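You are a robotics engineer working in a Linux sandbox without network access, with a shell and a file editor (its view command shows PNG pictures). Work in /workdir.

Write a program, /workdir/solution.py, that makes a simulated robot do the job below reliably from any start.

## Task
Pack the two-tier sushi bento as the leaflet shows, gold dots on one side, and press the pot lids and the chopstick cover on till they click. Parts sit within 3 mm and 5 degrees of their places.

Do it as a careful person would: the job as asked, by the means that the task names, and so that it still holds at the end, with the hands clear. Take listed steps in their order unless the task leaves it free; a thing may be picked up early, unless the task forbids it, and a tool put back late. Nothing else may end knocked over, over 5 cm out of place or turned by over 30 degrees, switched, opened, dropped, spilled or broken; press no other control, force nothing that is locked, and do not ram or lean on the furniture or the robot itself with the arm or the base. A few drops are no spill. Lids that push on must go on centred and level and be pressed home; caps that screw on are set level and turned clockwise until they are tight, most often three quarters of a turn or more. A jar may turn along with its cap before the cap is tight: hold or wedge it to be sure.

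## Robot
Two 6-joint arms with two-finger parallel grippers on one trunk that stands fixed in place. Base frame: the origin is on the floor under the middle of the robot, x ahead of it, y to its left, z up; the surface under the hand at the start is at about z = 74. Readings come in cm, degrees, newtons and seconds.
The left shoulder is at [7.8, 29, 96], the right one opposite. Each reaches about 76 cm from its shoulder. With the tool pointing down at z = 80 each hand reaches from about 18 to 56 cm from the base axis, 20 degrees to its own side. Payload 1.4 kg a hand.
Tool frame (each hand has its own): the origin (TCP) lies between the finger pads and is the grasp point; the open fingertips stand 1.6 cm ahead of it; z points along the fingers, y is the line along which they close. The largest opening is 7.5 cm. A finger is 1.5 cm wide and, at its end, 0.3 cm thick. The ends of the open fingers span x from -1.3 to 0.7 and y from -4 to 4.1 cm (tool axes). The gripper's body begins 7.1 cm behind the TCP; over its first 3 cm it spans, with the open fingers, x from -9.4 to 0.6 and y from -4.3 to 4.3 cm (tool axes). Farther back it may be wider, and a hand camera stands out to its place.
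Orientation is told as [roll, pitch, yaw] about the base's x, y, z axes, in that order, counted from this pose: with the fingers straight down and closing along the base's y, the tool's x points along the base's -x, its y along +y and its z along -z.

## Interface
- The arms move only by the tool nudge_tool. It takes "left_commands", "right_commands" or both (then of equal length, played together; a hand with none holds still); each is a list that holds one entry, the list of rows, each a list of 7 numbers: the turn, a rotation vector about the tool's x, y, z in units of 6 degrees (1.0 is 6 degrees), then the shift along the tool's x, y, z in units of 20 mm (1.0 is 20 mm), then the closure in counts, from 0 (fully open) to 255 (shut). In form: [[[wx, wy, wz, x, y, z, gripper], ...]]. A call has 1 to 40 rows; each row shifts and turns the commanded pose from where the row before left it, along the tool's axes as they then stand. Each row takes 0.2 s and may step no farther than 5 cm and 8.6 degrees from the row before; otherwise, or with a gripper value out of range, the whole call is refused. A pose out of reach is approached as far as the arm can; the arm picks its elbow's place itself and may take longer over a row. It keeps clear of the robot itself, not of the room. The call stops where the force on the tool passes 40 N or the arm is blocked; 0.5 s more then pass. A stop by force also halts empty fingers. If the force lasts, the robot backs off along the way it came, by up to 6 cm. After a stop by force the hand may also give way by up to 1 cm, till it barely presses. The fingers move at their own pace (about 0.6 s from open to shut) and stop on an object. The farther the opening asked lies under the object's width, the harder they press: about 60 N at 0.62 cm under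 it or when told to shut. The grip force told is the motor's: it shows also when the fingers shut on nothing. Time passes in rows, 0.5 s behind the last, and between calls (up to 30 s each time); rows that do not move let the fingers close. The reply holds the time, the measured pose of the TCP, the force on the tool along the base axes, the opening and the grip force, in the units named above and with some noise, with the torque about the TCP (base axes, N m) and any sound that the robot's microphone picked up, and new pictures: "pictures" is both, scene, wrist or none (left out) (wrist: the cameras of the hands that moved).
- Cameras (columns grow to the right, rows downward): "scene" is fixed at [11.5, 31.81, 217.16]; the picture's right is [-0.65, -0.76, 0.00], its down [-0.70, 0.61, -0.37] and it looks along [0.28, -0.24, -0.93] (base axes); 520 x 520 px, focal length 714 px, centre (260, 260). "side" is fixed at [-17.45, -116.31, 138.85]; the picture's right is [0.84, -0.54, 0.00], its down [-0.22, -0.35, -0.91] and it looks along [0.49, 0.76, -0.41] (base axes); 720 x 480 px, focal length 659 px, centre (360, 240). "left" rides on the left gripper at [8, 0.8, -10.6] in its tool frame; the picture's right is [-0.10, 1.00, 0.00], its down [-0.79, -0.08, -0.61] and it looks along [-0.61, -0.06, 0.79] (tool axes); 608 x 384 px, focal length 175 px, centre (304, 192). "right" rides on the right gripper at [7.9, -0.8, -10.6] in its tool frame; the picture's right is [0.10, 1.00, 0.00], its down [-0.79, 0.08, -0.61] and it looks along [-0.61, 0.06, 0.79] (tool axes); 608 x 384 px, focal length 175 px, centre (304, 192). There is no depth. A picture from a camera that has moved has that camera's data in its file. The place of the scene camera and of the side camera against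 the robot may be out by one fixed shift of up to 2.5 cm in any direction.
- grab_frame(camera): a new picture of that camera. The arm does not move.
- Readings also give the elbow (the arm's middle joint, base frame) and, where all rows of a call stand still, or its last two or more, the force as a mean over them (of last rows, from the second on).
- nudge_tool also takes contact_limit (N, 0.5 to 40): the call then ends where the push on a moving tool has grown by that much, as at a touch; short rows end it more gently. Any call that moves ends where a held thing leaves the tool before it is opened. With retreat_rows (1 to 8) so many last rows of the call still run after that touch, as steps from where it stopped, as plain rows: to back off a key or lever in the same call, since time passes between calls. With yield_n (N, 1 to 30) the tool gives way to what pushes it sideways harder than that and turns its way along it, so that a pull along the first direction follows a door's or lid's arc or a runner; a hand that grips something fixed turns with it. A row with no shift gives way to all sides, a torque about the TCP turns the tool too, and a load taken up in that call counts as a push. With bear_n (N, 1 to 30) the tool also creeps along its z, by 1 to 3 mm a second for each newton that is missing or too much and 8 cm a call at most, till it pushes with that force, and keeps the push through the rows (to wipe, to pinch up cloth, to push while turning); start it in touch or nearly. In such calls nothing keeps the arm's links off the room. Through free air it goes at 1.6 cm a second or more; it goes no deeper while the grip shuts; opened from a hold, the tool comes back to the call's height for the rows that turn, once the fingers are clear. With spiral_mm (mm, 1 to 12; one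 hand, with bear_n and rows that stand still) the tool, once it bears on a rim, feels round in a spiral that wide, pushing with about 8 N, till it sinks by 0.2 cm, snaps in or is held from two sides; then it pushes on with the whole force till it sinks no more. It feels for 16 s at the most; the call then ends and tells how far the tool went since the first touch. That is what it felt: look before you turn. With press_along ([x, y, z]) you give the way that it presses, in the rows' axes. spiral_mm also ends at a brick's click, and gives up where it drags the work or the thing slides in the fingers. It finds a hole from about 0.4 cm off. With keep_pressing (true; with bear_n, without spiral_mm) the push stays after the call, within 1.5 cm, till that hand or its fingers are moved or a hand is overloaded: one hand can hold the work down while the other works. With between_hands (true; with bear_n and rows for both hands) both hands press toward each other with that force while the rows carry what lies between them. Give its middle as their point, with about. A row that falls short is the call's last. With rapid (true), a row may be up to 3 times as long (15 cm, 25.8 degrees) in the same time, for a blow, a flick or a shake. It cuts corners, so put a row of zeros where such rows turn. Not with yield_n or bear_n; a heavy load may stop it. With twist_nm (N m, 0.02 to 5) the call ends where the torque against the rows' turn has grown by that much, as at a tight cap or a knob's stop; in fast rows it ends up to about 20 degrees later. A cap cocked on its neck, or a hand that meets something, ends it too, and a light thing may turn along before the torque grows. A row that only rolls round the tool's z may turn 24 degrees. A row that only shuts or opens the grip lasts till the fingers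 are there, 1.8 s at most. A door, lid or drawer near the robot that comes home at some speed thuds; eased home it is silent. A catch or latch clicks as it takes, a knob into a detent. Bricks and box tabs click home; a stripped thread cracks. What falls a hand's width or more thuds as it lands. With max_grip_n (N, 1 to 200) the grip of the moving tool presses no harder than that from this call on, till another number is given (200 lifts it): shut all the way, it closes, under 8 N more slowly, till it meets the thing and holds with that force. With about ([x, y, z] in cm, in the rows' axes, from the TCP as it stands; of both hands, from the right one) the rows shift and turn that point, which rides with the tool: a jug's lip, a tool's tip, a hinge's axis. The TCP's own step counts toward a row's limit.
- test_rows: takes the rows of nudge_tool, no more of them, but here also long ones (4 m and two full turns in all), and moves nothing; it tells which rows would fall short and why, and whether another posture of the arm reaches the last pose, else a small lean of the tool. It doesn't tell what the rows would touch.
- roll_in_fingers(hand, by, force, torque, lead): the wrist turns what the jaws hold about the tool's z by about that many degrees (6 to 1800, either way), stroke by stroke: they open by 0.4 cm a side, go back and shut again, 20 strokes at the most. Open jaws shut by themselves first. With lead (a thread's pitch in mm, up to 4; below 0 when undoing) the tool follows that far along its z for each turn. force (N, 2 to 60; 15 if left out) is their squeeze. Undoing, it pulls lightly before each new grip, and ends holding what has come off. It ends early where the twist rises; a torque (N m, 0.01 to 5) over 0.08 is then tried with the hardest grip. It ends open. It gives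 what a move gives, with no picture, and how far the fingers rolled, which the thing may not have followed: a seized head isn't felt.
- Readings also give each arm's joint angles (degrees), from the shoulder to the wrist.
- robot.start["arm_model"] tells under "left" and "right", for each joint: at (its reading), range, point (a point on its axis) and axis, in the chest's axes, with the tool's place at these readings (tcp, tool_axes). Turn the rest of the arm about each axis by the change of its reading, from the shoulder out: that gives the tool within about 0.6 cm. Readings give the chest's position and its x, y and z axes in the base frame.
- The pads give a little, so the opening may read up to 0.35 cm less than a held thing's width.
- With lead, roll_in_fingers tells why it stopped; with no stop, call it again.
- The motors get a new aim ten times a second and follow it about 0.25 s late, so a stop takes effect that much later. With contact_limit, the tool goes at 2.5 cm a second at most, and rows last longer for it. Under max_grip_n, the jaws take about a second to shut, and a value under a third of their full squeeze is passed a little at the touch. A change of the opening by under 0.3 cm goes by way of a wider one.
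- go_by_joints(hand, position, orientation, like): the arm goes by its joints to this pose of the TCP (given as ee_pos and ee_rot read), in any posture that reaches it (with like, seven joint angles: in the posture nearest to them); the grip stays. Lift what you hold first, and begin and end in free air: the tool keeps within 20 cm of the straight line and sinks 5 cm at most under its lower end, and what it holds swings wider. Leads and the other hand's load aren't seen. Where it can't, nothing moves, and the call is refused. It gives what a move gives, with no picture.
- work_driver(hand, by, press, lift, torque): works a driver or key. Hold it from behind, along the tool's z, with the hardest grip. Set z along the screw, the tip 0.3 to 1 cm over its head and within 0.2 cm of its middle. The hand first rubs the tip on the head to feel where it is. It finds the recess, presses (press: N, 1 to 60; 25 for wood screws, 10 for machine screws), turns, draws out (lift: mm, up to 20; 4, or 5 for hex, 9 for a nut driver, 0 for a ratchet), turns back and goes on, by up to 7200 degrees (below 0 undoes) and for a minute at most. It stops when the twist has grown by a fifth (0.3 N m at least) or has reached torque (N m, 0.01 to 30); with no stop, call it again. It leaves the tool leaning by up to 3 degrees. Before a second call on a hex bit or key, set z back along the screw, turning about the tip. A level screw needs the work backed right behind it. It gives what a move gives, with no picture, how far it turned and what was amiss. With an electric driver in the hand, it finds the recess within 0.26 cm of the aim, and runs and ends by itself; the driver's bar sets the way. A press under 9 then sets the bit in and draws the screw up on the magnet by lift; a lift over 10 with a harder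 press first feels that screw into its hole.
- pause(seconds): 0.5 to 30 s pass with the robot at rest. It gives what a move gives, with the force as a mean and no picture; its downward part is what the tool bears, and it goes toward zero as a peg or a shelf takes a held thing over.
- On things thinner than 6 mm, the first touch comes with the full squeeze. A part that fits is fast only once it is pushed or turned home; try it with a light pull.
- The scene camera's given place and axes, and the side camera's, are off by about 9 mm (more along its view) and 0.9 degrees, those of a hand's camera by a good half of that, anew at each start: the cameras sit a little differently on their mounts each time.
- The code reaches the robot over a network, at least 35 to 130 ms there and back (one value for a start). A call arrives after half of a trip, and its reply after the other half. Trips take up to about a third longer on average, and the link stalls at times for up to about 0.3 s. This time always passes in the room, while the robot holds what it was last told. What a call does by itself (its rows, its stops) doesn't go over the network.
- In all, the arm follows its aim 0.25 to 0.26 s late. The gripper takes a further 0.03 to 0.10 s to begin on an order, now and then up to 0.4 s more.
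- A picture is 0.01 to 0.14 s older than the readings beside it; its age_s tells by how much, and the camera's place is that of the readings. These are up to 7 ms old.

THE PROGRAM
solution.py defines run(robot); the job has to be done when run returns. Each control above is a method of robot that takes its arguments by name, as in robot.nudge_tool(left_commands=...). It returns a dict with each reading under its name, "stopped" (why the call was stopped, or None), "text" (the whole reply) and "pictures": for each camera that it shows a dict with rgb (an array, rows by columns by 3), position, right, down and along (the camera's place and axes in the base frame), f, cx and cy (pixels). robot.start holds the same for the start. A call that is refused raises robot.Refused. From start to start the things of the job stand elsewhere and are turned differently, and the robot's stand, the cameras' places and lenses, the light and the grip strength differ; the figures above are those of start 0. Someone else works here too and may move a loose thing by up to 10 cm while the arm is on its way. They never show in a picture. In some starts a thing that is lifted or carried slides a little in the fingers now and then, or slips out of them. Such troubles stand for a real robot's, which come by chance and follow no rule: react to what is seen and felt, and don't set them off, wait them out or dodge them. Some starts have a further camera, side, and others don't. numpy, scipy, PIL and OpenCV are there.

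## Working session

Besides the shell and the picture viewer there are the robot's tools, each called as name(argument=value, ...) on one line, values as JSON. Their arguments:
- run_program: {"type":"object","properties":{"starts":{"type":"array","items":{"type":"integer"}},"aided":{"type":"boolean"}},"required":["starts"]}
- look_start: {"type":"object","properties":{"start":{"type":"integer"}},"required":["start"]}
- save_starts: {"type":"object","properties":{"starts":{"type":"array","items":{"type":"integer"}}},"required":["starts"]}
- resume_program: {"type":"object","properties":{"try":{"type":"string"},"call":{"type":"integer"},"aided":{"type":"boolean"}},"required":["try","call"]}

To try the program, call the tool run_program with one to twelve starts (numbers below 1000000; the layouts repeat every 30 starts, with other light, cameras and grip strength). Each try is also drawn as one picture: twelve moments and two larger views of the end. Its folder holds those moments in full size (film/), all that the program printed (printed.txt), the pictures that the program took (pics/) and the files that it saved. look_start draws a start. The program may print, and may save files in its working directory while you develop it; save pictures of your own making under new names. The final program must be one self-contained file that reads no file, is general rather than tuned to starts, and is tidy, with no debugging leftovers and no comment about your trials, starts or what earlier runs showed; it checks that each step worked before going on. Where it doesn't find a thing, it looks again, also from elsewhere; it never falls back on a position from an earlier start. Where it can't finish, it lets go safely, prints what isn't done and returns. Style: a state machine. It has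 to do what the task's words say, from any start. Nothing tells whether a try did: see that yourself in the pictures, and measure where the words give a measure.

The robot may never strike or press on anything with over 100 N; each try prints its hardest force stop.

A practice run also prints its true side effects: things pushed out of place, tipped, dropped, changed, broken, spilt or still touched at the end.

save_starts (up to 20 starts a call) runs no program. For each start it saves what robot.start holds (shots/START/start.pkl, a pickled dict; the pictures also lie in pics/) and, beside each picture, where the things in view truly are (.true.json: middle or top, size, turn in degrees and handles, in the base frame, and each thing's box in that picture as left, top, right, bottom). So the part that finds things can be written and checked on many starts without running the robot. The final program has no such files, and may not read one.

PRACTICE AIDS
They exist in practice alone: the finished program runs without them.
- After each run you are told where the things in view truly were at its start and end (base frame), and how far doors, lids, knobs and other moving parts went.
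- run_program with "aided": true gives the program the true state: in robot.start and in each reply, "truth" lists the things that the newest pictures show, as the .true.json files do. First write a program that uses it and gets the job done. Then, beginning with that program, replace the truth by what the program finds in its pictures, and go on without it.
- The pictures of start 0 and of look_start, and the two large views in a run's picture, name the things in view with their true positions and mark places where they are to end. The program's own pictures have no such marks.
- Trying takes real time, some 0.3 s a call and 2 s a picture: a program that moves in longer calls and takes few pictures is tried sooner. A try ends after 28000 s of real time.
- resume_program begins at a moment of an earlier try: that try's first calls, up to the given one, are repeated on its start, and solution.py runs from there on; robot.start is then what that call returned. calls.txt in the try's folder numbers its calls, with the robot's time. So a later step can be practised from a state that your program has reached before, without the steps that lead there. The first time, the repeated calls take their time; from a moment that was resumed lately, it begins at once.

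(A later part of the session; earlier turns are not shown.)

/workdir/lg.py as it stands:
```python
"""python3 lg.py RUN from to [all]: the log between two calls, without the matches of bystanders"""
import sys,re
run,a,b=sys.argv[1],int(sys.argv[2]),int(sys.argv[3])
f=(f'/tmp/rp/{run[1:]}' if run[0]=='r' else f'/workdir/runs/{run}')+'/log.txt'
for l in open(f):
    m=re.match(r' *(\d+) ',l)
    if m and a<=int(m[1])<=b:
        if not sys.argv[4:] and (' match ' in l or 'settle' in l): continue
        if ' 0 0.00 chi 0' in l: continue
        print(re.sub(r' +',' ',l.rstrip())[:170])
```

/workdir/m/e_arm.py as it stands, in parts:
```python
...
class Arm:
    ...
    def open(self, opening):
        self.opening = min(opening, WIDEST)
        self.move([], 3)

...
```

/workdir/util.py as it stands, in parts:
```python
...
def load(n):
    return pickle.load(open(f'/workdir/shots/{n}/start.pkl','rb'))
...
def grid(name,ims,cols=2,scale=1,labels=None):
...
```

View /workdir/v/a.png

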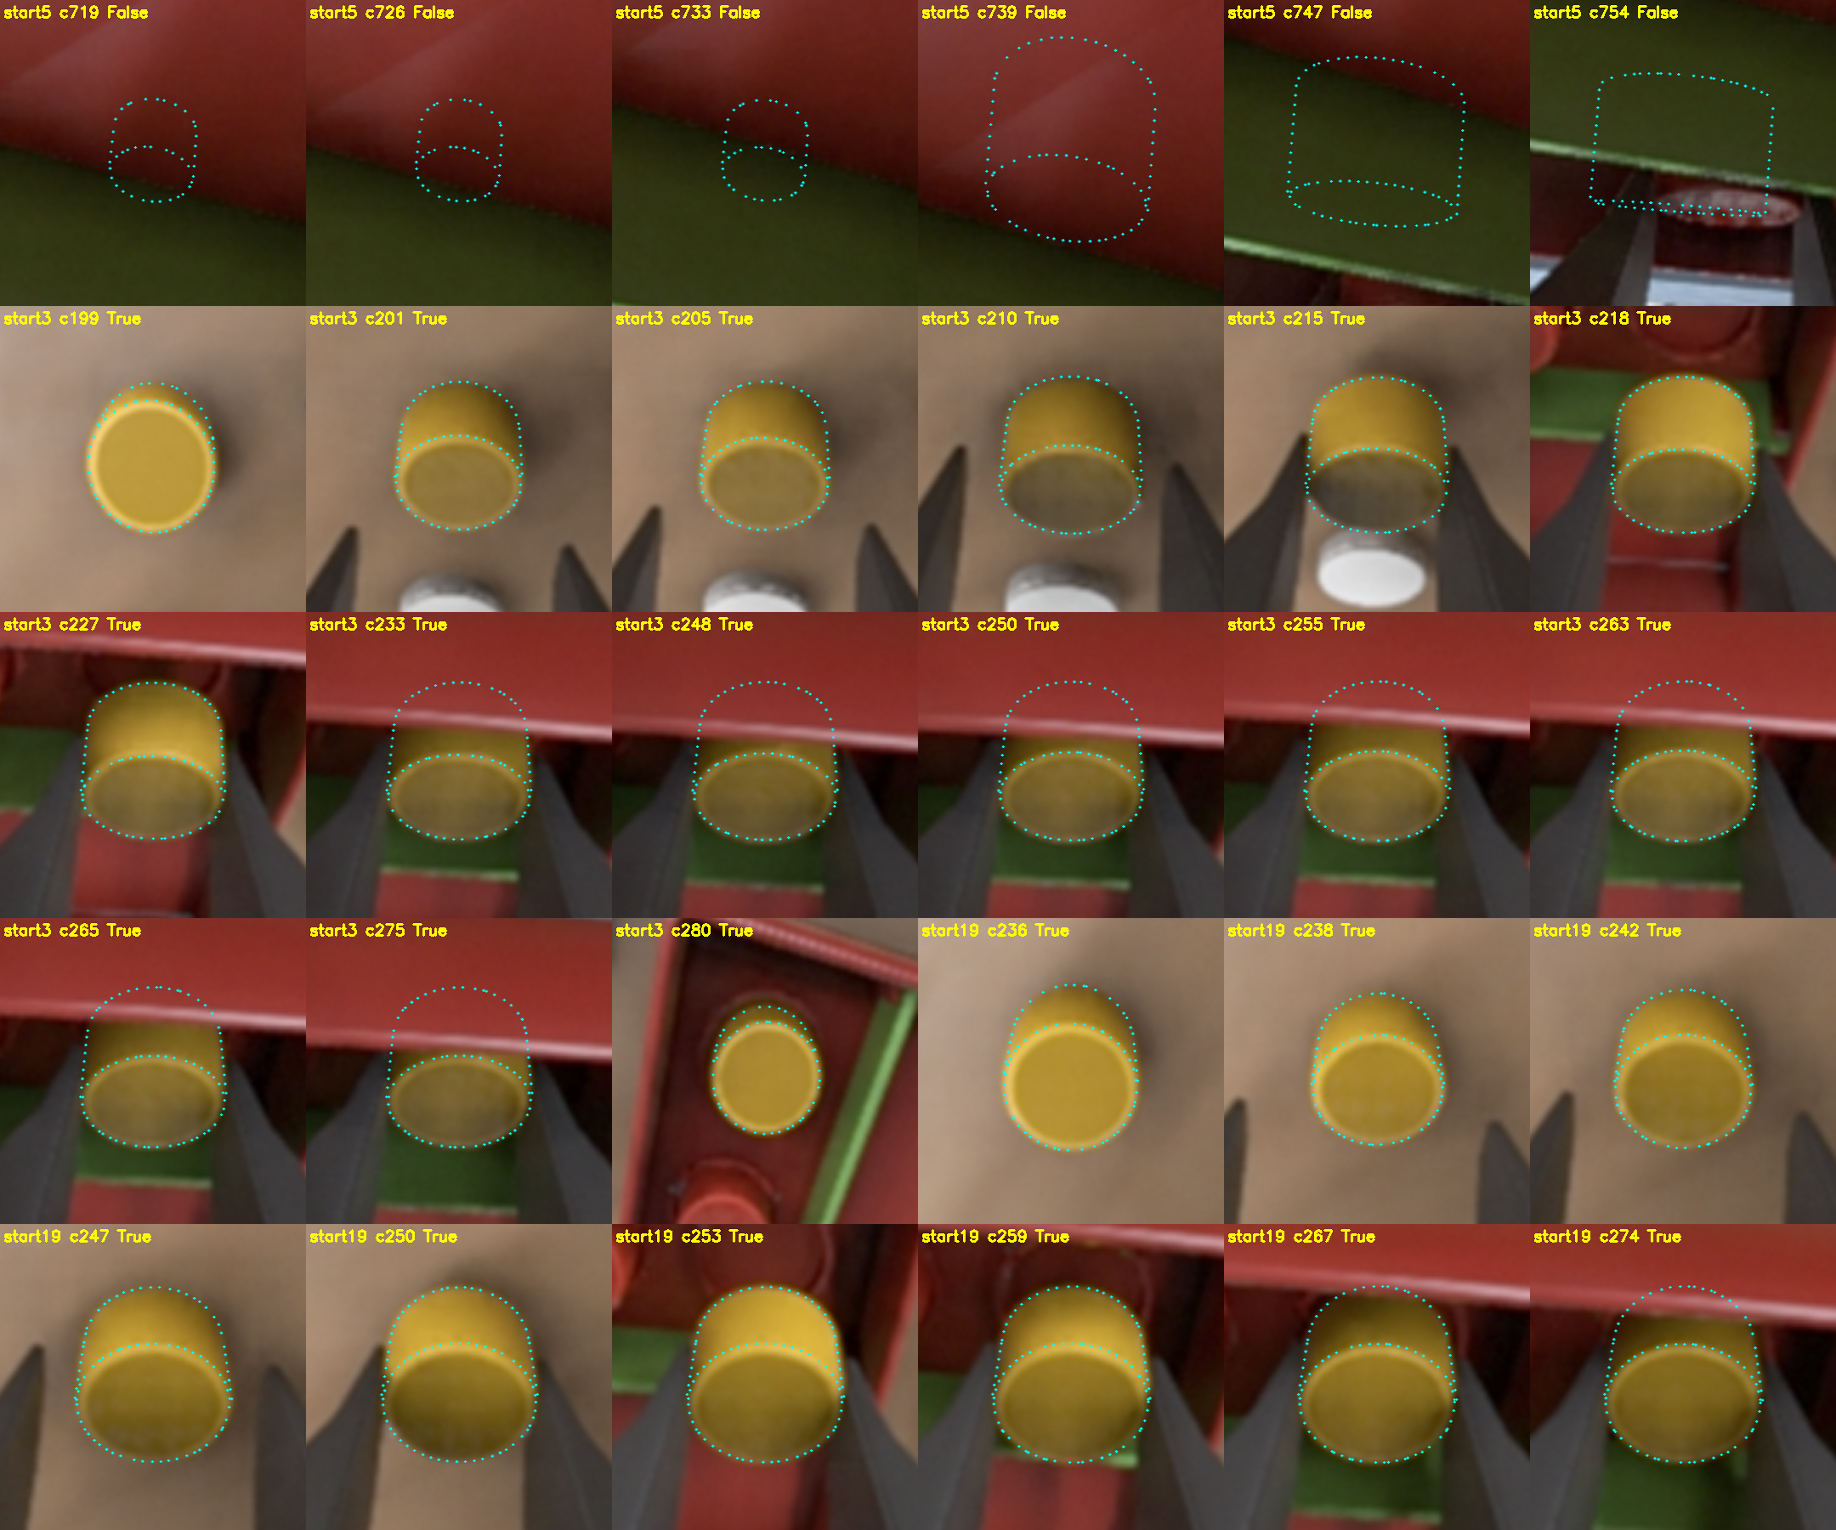

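```bash
cd /workdir && ls runs/017_start5/pics | grep png | wc -l; ls runs/017_start5/pics | grep png | sed -n '95,104p' | tr '\n' ' '; ls runs/017_start5/pics | grep png | tail -4; python3 - <<'EOF'
import pickle,cv2,numpy as np
from util import grid
L=pickle.load(open('runs/017_start5/replies.pkl','rb'))
print(sum(len(o['pictures']) for n,a,o in L))
for n,a,o in L:
    if 753<=o['call']<=760:
        rows=np.array(a['right_commands'][0]); print(o['call'],len(rows),(rows[:,:6].sum(0)*[6,6,6,2,2,2]).round(2),o['right_ee_pos'],o['right_force'],o['right_joint angles'])
ims=[cv2.imread(f'runs/017_start5/s{n}.jpg')[...,::-1][250:600,450:800] for n in range(127,133)]
grid('a',ims,3,1.5)
EOF
python3 lg.py 017_start5 754 759 all | cut -c1-120
```

```text
229
176_right.png 178_right.png 180_right.png 183_right.png 189_right.png 201_right.png 204_right.png 211_right.png 225_right.png 229_right.png 983_right.png
985_right.png
987_right.png
992_right.png
229
753 3 [-0.11  1.01  0.26  0.61  0.1   0.06] [67.72, -56.53, 74.83] [-0.4, 0.0, 0.8] [-24.4, 83.7, 0.0, 29.5, 21.3, 82.7, -9.4]
754 1 [0. 0. 0. 0. 0. 0.] [67.72, -56.53, 74.83] [0.8, -0.1, 0.8] [-24.4, 83.7, 0.0, 29.5, 21.3, 82.7, -9.4]
755 2 [ 0.04 -0.14 -0.04 -0.26 -0.06 -0.06] [67.68, -56.58, 74.78] [-0.1, -0.4, -0.6] [-24.5, 84.4, 0.0, 28.1, 22.3, 82.7, -9.4]
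756 2 [ 0.06 -0.43 -0.09 -0.32 -0.   -0.08] [67.67, -56.54, 74.89] [-2.8, 1.0, 0.9] [-24.5, 83.3, 0.0, 30.1, 21.2, 82.7, -9.4]
757 2 [-0.05 -0.23 -0.09 -0.26 -0.03  0.01] [68.13, -56.59, 75.57] [3.1, -2.6, -2.3] [-24.4, 84.5, 0.0, 26.6, 22.8, 82.7, -9.3]
758 2 [-0.03  0.48  0.09  0.55 -0.06  0.14] [67.59, -56.5, 74.9] [-3.7, 1.5, 0.1] [-24.5, 82.5, 0.0, 31.8, 20.1, 82.7, -9.4]
759 2 [-0.79  4.86  0.61  3.45  0.46  0.97] [67.35, -56.33, 74.26] [-1.1, 0.4, 1.4] [-24.4, 83.6, 0.0, 30.4, 21.6, 82.7, -9.4]
760 7 [ 0.    0.   -0.   -2.85 -0.07 -2.8 ] [67.31, -56.26, 77.5] [-1.7, 1.2, 0.8] [-24.4, 80.9, 0.0, 28.3, 27.0, 82.7, -9.3]
 754 match peanut pot 75 0.96 chi 1 blur 4.4 [ 0.08 -0.06 -0.04 -0.01 0.08 -0.96]
 754 snap 132 ['peanut pot'] [True]
 754 TRUTH peanut pot [ 0.41 -0.2 -0. ] yaw -0.0 lean 0.1/0
 754 settle [ 0.26 0.05 0.04 -0.03 0.14 0.04]
 755 settle [ 0.33 -0.01 0.07 -0.04 0.43 0.08]
 756 settle [ 0.26 0.02 -0.01 0.06 0.23 0.09]
 757 settle [-0.54 0.08 -0.13 0.01 -0.47 -0.08]
 758 settle [ 0.3 0.03 -0.09 -0.01 0.03 0.02]
 759 REPLY stopped in row 2 (right hand): the force on the tool passed its limit at 40 N (the readings are from after th
 759 TROUBLE the right arm stopped: stopped in row 2 (right hand): the force on the tool passed its limit at 40 N (the r
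 759 STATE RECOVER 20 peanut pot real 753
```

View /workdir/v/a.png

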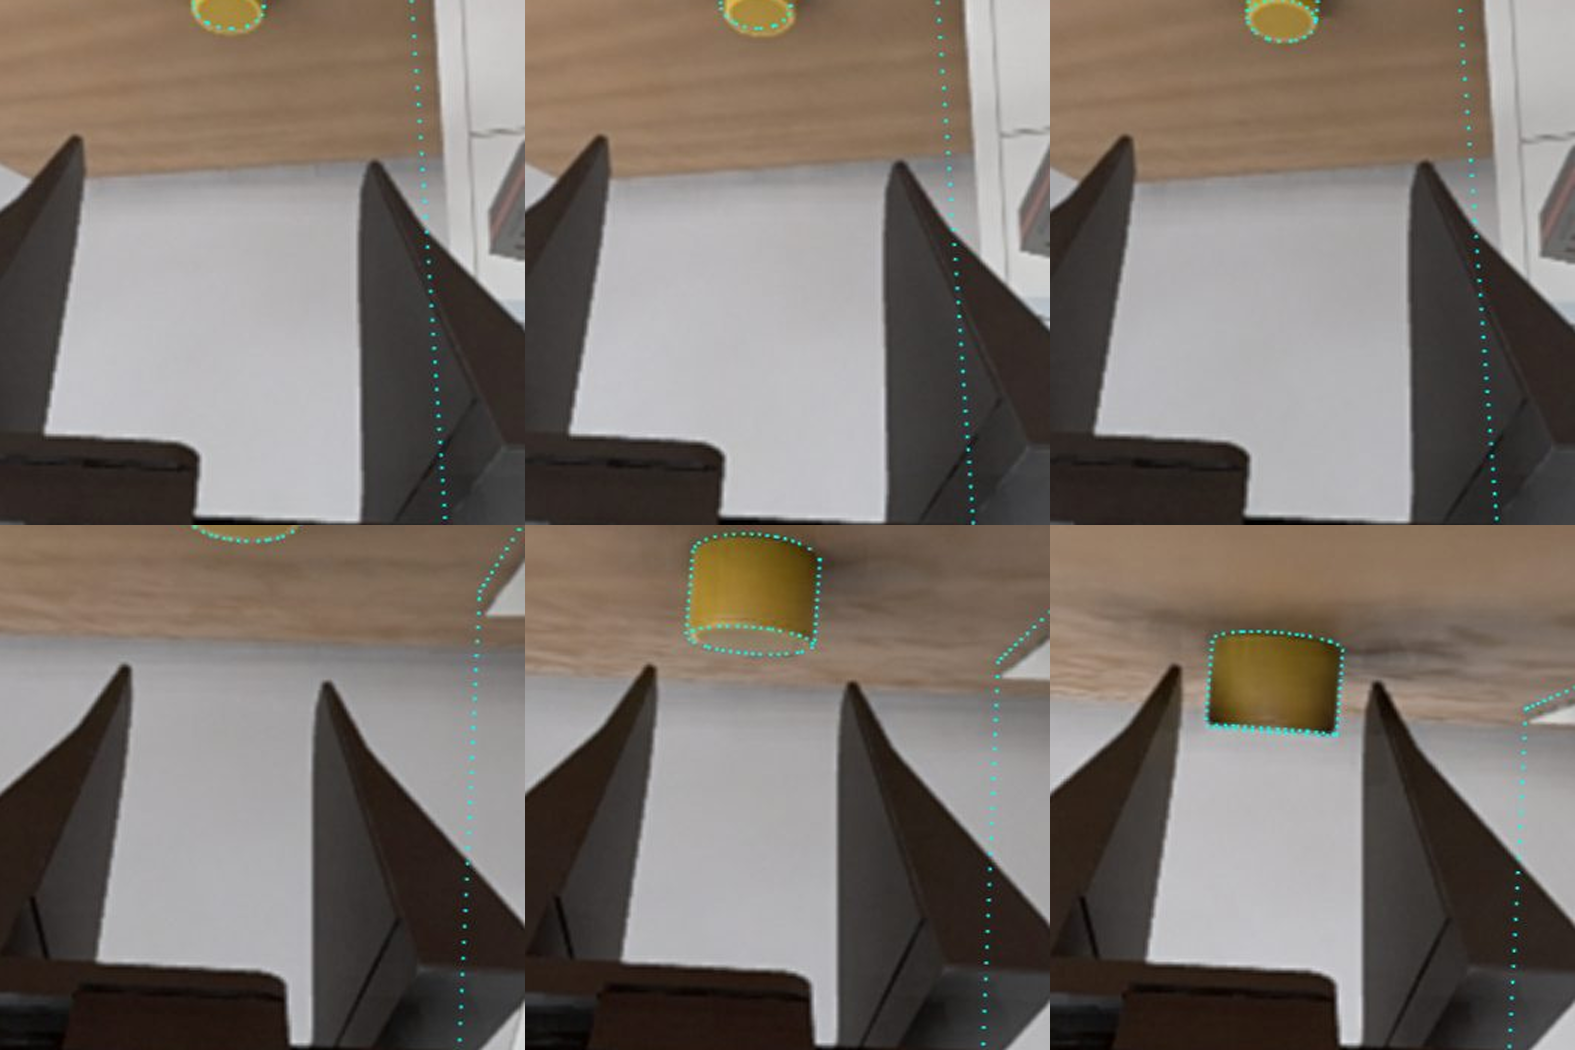

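```bash
cd /workdir && cat hyst.py | head -60; ls runs | head -20; ls src; head -c 1500 runs/00[5-8]*/printed.txt | head -60
```

```text
from fit1 import *
L=log('006'); P=[p for p in pics(L) if p[0]=='hyst']
g=[cv2.cvtColor(p[2]['rgb'],cv2.COLOR_RGB2GRAY) for p in P]
pts=cv2.goodFeaturesToTrack(g[0],300,0.005,5,mask=cv2.erode(gm,np.ones((25,25))))
X=onplane(P[0][2],pts[:,0],75.5)
near=(X[:,0]>19)&(X[:,0]<62)&(np.abs(X[:,1]+25)<45)&(X[:,2]>70); print(near.sum())
for k,p in enumerate(P):
    q,st,er=cv2.calcOpticalFlowPyrLK(g[0],g[k],pts,None,winSize=(11,11),maxLevel=2)
    d=(q[:,0]-proj(p[2],X))[near&(st[:,0]>0)]; d0=(q[:,0]-pts[:,0])[near]
    C,M=camM(p[2]);T0=T4(Rot.from_matrix(M).as_matrix(),C);m=near&(st[:,0]>0)
    r=least_squares(lambda x:(pr(app(np.linalg.inv(T4(np.eye(3),x[:3])@T4(np.eye(3),C)@T4(Rot.from_rotvec(x[3:]).as_matrix(),[0,0,0])@T4(T0[:3,:3],[0,0,0])),X[m]))-q[m,0]).ravel(),np.zeros(6),loss='cauchy',f_scale=.15)
    print(k,'flow',np.round(np.median(d0,0),2),'unexplained',np.round(np.median(d,0),2),'cam',np.round(r.x[:3],2),np.round(np.degrees(r.x[3:]),2),p[3]['o']['right_joint angles'])
002_start1
004_start3
005_start19
006_start19
007_start0
007_start12
007_start17
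007_start24
007_start26
007_start28
007_start3
007_start7
008_start0
009_start3
010_start1
010_start7
011_start10
011_start3
012_start10
012_start3
ex1.py
ex2.py
ex3.py
ex4.py
ex5.py
ex6.py
exlib.py
t_survey.py
==> runs/005_start19/printed.txt <==
  1    4.0 l park     [ 18.25  42.14 100.09] err [0.25 0.14 0.09] [ 0.  -0.2 -0.2] F [-0.3, -0.3, 1.1] w 7.5 0.0 
  2    5.6 r park     [ 18.18 -45.1   99.96] err [ 0.18 -0.1  -0.04] [-0.2  0.2  0.6] F [0.5, -1.4, 1.1] w 7.48 0.0 
  3    8.8 r b        [ 36.95 -24.07  92.15] err [-0.25 -0.07  0.05] [ 0.3  0.4 -0.2] F [-0.7, -0.9, 0.5] w 7.48 0.0 
  4   10.0 r black    [ 43.02 -23.67  88.16] err [-0.18  0.33  0.06] [ 0.3  0.1 -0.2] F [-2.1, -0.3, -0.3] w 7.48 0.0 
  5   11.3 r black    [ 41.35 -23.84  80.94] err [0.15 0.16 0.34] [ 0.1 -0.3  0. ] F [-1.2, 0.1, 1.3] w 7.48 0.1 
  6   12.3 r black    [ 45.12 -21.21  80.77] err [-0.08 -0.21  0.17] [ 0.2 -0.1 -0.1] F [-1.8, -1.7, -0.3] w 7.48 0.0 
  7   15.5 r black    [ 37.11 -20.83  80.58] err [-0.09 -0.03 -0.02] [-0.1  0.6 -0.6] F [0.4, 0.1, -1.1] w 7.48 0.1 
  8   16.5 r black    [ 40.2  -18.05  80.67] err [ 0.   -0.05  0.07] [ 0.2 -0.1 -0.1] F [-1.1, -0.4, 0.1] w 7.48 0.2 
  9   22.3 r black    [ 37.05 -27.    80.51] err [-0.15  0.2  -0.09] [-0.1  0.3  0.8] F [0.0, -0.2, -0.8] w 7.48 0.2 
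 10   23.3 r black    [ 40.15 -29.92  80.61] err [-0.05  0.08  0.01] [-0.3 -0.5  0.3] F [-1.1, 0.9, -1.0] w 7.48 0.0 
 11   26.9 r black    [ 48.88 -20.85  83.16] err [-0.32 -0.05  0.06] [ 0.2  0.4 -0.6] F [-0.2, -0.1, 0.7] w 7.48 0.0 
 12   28.0 r black    [ 45.07 -23.85  82.97] err [-0.13  0.15 -0.13] [-0.2  0.7  0.1] F [-1.9, 0.1, 0.3] w 7.48 0.2 
 13   29.4 r black    [ 35.21 -24.11  81.95] err [ 0.01 -0.11 -0.15] [-0.   0.7  0.3] F [1.3,
==> runs/006_start19/printed.txt <==
  1    4.0 l park     [18.24 42.1  99.99] err [ 0.24  0.1  -0.01] [ 0.2  0.1 -0.1] F [-0.1, -0.1, 1.4] w 7.5 0.0 
  2    5.6 r park     [ 24.98 -45.15  95.14] err [-0.02 -0.15  0.14] [-0.3 -0.3  0.1] F [0.4, -1.3, 1.1] w 7.48 0.0 
  3    8.3 r          [ 41.93 -26.99  84.32] err [-0.27  0.01  0.22] [ 0.   0.2 -0.2] F [-2.2, -0.9, 1.2] w 7.48 0.0 
  4    9.7 r hyst     [ 39.13 -26.95  84.09] err [-0.07  0.05 -0.01] [0.1 0.5 0.1] F [1.1, -0.7, -0.7] w 7.48 0.0 
  5   10.7 r          [ 39.03 -24.07  84.21] err [-0.17 -0.07  0.11] [0.1 0.1 0.1] F [-0.9, -0.1, 0.9] w 7.48 0.1 
  6   12.1 r hyst     [ 39.   -26.81  84.01] err [-0.2   0.19 -0.09] [ 0.1  0.6 -0. ] F [-0.1, -0.1, 0.8] w 7.48 0.0 
  7   13.1 r          [ 38.97 -26.78  86.91] err [-0.23  0.22 -0.19] [ 0.1  0.5 -0. ] F [0.0, 0.6, -2.0] w 7.48 0.1 
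  8   14.5 r hyst     [ 39.3  -26.76  84.45] err [0.1  0.24 0.35] [ 0.1 -0.1  0. ] F [0.1, 0.4, -0.8] w 7.48 0.1 
  9   15.5 r          [ 36.25 -26.91  84.08] err [ 0.05  0.09 -0.02] [0.1 0.4 0.1] F [2.0, 0.0, 0.5] w 7.48 0.0 
 10   16.9 r hyst     [ 39.27 -26.83  84.12] err [0.07 0.17 0.02] [ 0.1 -0.4  0.1] F [-1.9, -0.3, -0.5] w 7.48 0.0 
 11   17.8 r          [ 39.33 -29.76  84.09] err [ 0.13  0.24 -0.01] [ 0.  -0.2  0. ] F [-0.2, 0.7, 0.2] w 7.48 0.1 
 12   19.2 r hyst     [ 39.16 -27.01  84.1 ] err [-0.04 -0.01  0.  ] [ 0.1 -0.2  0.1] F [-0.9, -0.7, -0.3] w 7.48 0.0 
 13   20.2 r          [ 39.37 -26.99  81.42] err [0.17 0.01 0.32] [ 0.1 -0.2  0.1] F [-0.1, 0.2, -0.5] w 7.
==> runs/007_start0/printed.txt <==
  1    3.4 l park     [ 18.01  42.01 100.05] err [0.01 0.01 0.05] [ 0.4 -0.  -0.2] F [-0.2, 1.4, 0.4] w 7.5 0.0 
  2    7.4 r park     [ 18.22 -45.17  99.88] err [ 0.22 -0.17 -0.12] [-0.3 -0.2 -0.4] F [1.1, -1.0, -1.0] w 7.49 0.1 
  3   12.3 r cal      [ 47.78 -13.64  84.82] err [-0.18 -0.21  0.05] [-0.3  0.3 -0.1] F [-1.1, 0.5, 0.6] w 7.49 0.0 
  4   14.5 r grip     [ 47.92 -13.54  84.91] err [-0.04 -0.11  0.14] [-0.3 -0.2 -0.1] F [0.8, -0.1, 0.2] w 0.0 43.4 
  5   16.5 r grip     [ 47.92 -13.54  84.91] err [-0.04 -0.11  0.14] [-0.1 -0.1 -0.1] F [-0.7, -0.8, 0.4] w 2.51 0.1 
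  6   18.5 r grip     [ 47.93 -13.5   84.92] err [-0.03 -0.07  0.15] [-0.1 -0.2 -0. ] F [0.2, -0.2, 0.4] w 4.99 0.1 
  7   20.5 r grip     [ 47.93 -13.5   84.92] err [-0.03 -0.07  0.15] [-0.1 -0.2 -0. ] F [0.2, 0.2, 0.7] w 7.54 0.1 
  8   26.8 r cal      [ 50.94 -10.33  85.47] err [-0.01 -0.07  0.08] [ 0.3 -0.  -0.3] F [-1.5, -1.2, -0.1] w 7.54 0.0 
  9   32.4 r cal      [ 49.15 -10.9   86.36] err [-0.18  0.03 -0.32] [-0.5  0.5  0.6] F [0.7, 0.8, 0.2] w 7.54 0.0 
 10   35.4 r cal      [ 46.12 -11.44  84.99] err [-0.03 -0.01 -0.25] [ 0.2  0.7 -0.5] F [0.2, 0.0, 0.1] w 7.54 0.0 
 11   36.7 r cal      [ 47.5  -10.99  84.19] err [-0.3   0.01 -0.04] [-0.1  0.1  0.2] F [-1.3, -0.7, -0.1] w 7.54 0.1 
 12   38.5 r cal      [46.2  -9.84 87.65] err [-0.14 -0.14  0.01] [ 0.4 -0.2 -0.1] F [0.0, -0.3, -0.6] w 7.54 0.0 
 13   41.9 r cal      [ 51.17 -11.93  88.15] err [-0.05  0.11  0.08] [-0.  -0.4 -0.4] F [-1.8, -0.9
==> runs/007_start12/printed.txt <==
  1    4.0 l park     [ 18.36  41.98 100.06] err [ 0.36 -0.02  0.06] [0.2 0.1 0.1] F [0.6, 0.1, 0.2] w 7.51 0.0 
  2    7.4 r park     [ 18.18 -45.13 100.  ] err [ 0.18 -0.13  0.  ] [-0.1  0.2 -0.2] F [0.3, -0.3, 0.3] w 7.51 0.1 
  3   11.0 r cal      [ 33.34 -16.85  87.85] err [ 0.12 -0.08  0.26] [-0.2 -0.2  0.1] F [0.0, 0.3, 0.0] w 7.51 0.1 
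  4   13.4 r grip     [ 33.31 -16.87  87.75] err [ 0.09 -0.1   0.16] [ 0.  -0.3  0.1] F [-0.6, 0.0, 0.2] w 0.0 38.9 
  5   15.4 r grip     [ 33.3  -16.89  87.73] err [ 0.08 -0.12  0.14] [ 0.  -0.3  0.1] F [-0.2, -0.1, 0.3] w 2.51 0.0 
  6   17.4 r grip     [ 33.3  -16.83  87.74] err [ 0.08 -0.06  0.15] [ 0.  -0.3  0.1] F [0.2, -0.6, -0.3] w 5.02 0.0 
  7   19.4 r grip     [ 33.18 -16.86  87.66] err [-0.04 -0.09  0.07] [-0.1  0.1  0.1] F [-0.1, -0.7, -0.3] w 7.5 0.0 
  8   22.0 r cal      [ 41.03 -17.4   88.37] err [-0.14  0.06  0.1 ] [ 0.4 -0.2 -0.3] F [-0.9, -0.5, -0.1] w 7.5 0.1 
  9   25.5 r cal      [ 38.89 -17.29  89.19] err [ 0.09 -0.06 -0.13] [ 0.   0.2 -0.7] F [1.1, -0.1, -0.4] w 7.5 0.2 
 10   27.3 r cal      [ 37.8  -17.64  87.31] err [0.06 0.01 0.12] [0.  0.  0.3] F [0.9, -0.8, 0.0] w 7.5 0.1 
 11   28.5 r cal      [ 37.81 -17.3   84.79] err [0.   0.08 0.34] [ 0.1 -0.4  0.3] F [-0.2, -0.1, 0.2] w 7.5 0.1 
 12   31.1 r cal      [ 36.16 -17.98  86.9 ] err [-0.12  0.04 -0.02] [-0.2  0.2 -0.1] F [0.9, -0.1, -0.7] w 7.5 0.1 
 13   33.7 r cal      [ 38.71 -16.86  84.65] err [-0.07 -0.04  0.2 ] [ 0.3 -0.1  0. ] F [-0.7, -0.5, -0.1] 
==> runs/007_start17/printed.txt <==
  1    1.8 l park     [ 18.41  41.82 100.05] err [ 0.41 -0.18  0.05] [ 0.1  0.  -0.8] F [0.2, -1.4, -0.7] w 7.5 0.0 
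  2    3.8 r park     [ 17.84 -45.07  99.94] err [-0.16 -0.07 -0.06] [0.2 0.2 0.1] F [-0.9, -0.6, -0.1] w 7.51 0.0 
  3    7.2 r cal      [ 41.7  -30.38  85.28] err [-0.06 -0.25  0.54] [-0.3 -0.1 -0. ] F [-0.2, 0.6, 1.0] w 7.51 0.0 
```

```bash
cd /workdir && wc -l m/*.py && cat m/e_arm.py
```

```text
  240 m/a_geometry.py
  188 m/b_parts.py
  287 m/c_vision.py
  256 m/d_world.py
  136 m/e_arm.py
   90 m/f_sight.py
  294 m/g_space.py
  370 m/h_task.py
 1861 total


# ------------------------------------------------------------------------------------- the arms

# Joint angles at which an arm is out of the overhead camera's view, and out of the other arm's way.
ASIDE = np.array([-85, -20, 105, 85, 0, 0])
REST = {'right': ASIDE, 'left': np.array([12, -35, 112, 88, 0, 0])}


class Trouble(Exception):
    """Something did not go as planned."""


def camera_pose(picture):
    pose = shift(*picture['position'])
    pose[:3, :3] = Rotation.from_matrix(np.array([picture[axis] for axis in ('right', 'down', 'along')]).T).as_matrix()
    return pose


def miss(pose, goal):
    """How far a pose is from a goal: sideways, upward and in degrees."""
    offset = pose[:3, 3] - goal[:3, 3]
    return norm(offset[:2]), offset[2], norm(step_of(inverse(goal) @ pose)[3:]) / DEG


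class Arm:
    """One arm with its hand and camera. Poses are true ones, as far as the model knows them; aim is
    the commanded pose, which the soft joints trail."""

    def __init__(self, robot, model, side):
        self.robot, self.side = robot, side
        self.foot = (6.0, 30.0 if side == 'left' else -30.0)
        self.tool = Tool(model, self.foot)
        self.take(robot.start)
        self.aim, self.opening = self.tool.reading, WIDEST
        mount = inverse(self.aim) @ camera_pose(robot.start['pictures'][side])
        self.camera = Node(model, self.tool, mount, spread(0.3, 0.6, 0.5, 0.5))
        self.gain = self.held = None

    def take(self, reply):
        pose = shift(*reply[self.side + '_ee_pos'])
        pose[:3, :3] = Rotation.from_euler('xyz', reply[self.side + '_ee_rot'], degrees=True).as_matrix()
        self.tool.read(pose @ DOWN)
        self.reply, self.width = reply, reply[self.side + '_width']

    def pose(self):
        return self.tool.world()

    def play(self, aims, hold=1, **options):
        """Commands these poses, one a row, and holds the last for some rows. Tells why it stopped, if it did."""
        rows, closure = [], float(np.clip(255 * (1 - self.opening / WIDEST), 0, 255))
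        for aim in list(aims) + [aims[-1] if aims else self.aim] * hold:
            step = step_of(inverse(self.aim) @ aim)
            rows.append([*map(float, step[3:] / (6 * DEG)), *map(float, step[:3] / 2), closure])
            self.aim = aim
        for first in range(0, len(rows), 40):
            self.take(self.robot.nudge_tool(**{self.side + '_commands': [rows[first:first + 40]]}, **options))
            if self.reply['stopped']:
                self.aim = self.tool.reading
                return self.reply['stopped']
        return None

    def move(self, aims, hold=1, **options):
        stopped = self.play(aims, hold, **options)
        if stopped:
            raise Trouble(f'the {self.side} arm stopped: {stopped}')

    def make_sure_free(self):
        aside, above, _ = miss(self.tool.reading, self.aim)
        if aside > 1.5 or abs(above) > 2.0:
            self.move([self.aim @ pose_of(step_of(inverse(self.aim) @ self.tool.reading) * k / 4) for k in (1, 2, 3, 4)])
            raise Trouble(f'the {self.side} hand is held back')

    def swing(self, waypoints):
        """Goes through free air by way of these joint angles."""
        aims = [self.aim]
        for q in waypoints:
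            start = backward(self.foot, aims[-1])
            poses = [forward(self.foot, between)[0] for between in np.linspace(start, q, 7)]
            steps = np.array([step_of(inverse(a) @ b) for a, b in zip(poses, poses[1:])])
            count = math.ceil(6 * max(norm(steps[:, :3]).max() / 3, norm(steps[:, 3:]).max() / (7 * DEG)) + 1e-6)
            aims += [forward(self.foot, between)[0] for between in [*np.linspace(start, q, count + 1)[1:], q]]
        self.move(aims[1:], 0)
        log('  swing', self.side, len(aims), self.tool.angles, 'lead', self.aim[:3, 3] - self.tool.reading[:3, 3])  #D
        self.make_sure_free()

    def line(self, pose, pace):
        """The aims that take the tool straight to a pose, with the aim as far ahead as it is now."""
        end = self.tool.reading_for(pose) @ inverse(self.tool.reading) @ self.aim
        step = step_of(inverse(self.aim) @ end)
        count = math.ceil(max(norm(step[:3]) / pace, norm(step[3:]) / (4 * DEG)) + 1e-6)
        angles = backward(self.foot, np.array([self.aim @ pose_of(step * (k + 1) / count) for k in range(count)]))
        return [forward(self.foot, q)[0] for q in np.clip(angles, JOINT_LOW, JOINT_HIGH)]

    def slide(self, pose, pace=1.0):
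        self.move(self.line(pose, pace))

    def settle(self, pose, sideways=0.05, upward=0.1, tries=8):
        """Corrects the aim till the tool is at the pose."""
        for _ in range(tries):
            aside, above, turned = miss(self.pose(), pose)
            log('    settle', step_of(inverse(pose) @ self.pose()) * [1, 1, 1, 57, 57, 57])  #D
            if aside < sideways and abs(above) < upward and turned < 8 * sideways:
                return
            self.make_sure_free()
            self.slide(pose)

    def descend(self, pose, height, stride=0.6):
        """Goes down over a pose till it is that high above it, or meets something. Tells whether it got there."""
        above, forces = miss(self.pose(), pose)[1], [self.reply[self.side + '_force'][2]]
        while above > height + 0.15:
            self.slide(shift(z=max(above - stride, height)) @ pose, 0.4)
            before, above, lead = above, miss(self.pose(), pose)[1], miss(self.tool.reading, self.aim)[1]
            forces.append(self.reply[self.side + '_force'][2])
            log('    descend %.2f aside %.2f lead %.2f' % (above, miss(self.pose(), pose)[0], lead), self.reply[self.side + '_force'])  #D
            if lead > 1.3 or (before - above < stride / 2 and lead > 0.6 and forces[-1] > np.median(forces[:-1]) + 2.5):
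                self.move([shift(z=(lead - 0.35) * k / 2) @ self.aim for k in (1, 2)])
                return False
        return True

    def open(self, opening):
        self.opening = min(opening, WIDEST)
        self.move([], 3)

    def shut(self, squeeze):
        self.opening = 0.0
        self.move([], 6, max_grip_n=squeeze)

    def picture(self):
        self.move([], 1, pictures='wrist')
        return self.reply['pictures'][self.side]

    def view(self, picture):
        view = View(picture, self.gain, self.camera.world())
        hide_gripper(view, inverse(self.camera.pose), self.width)
        return view
```

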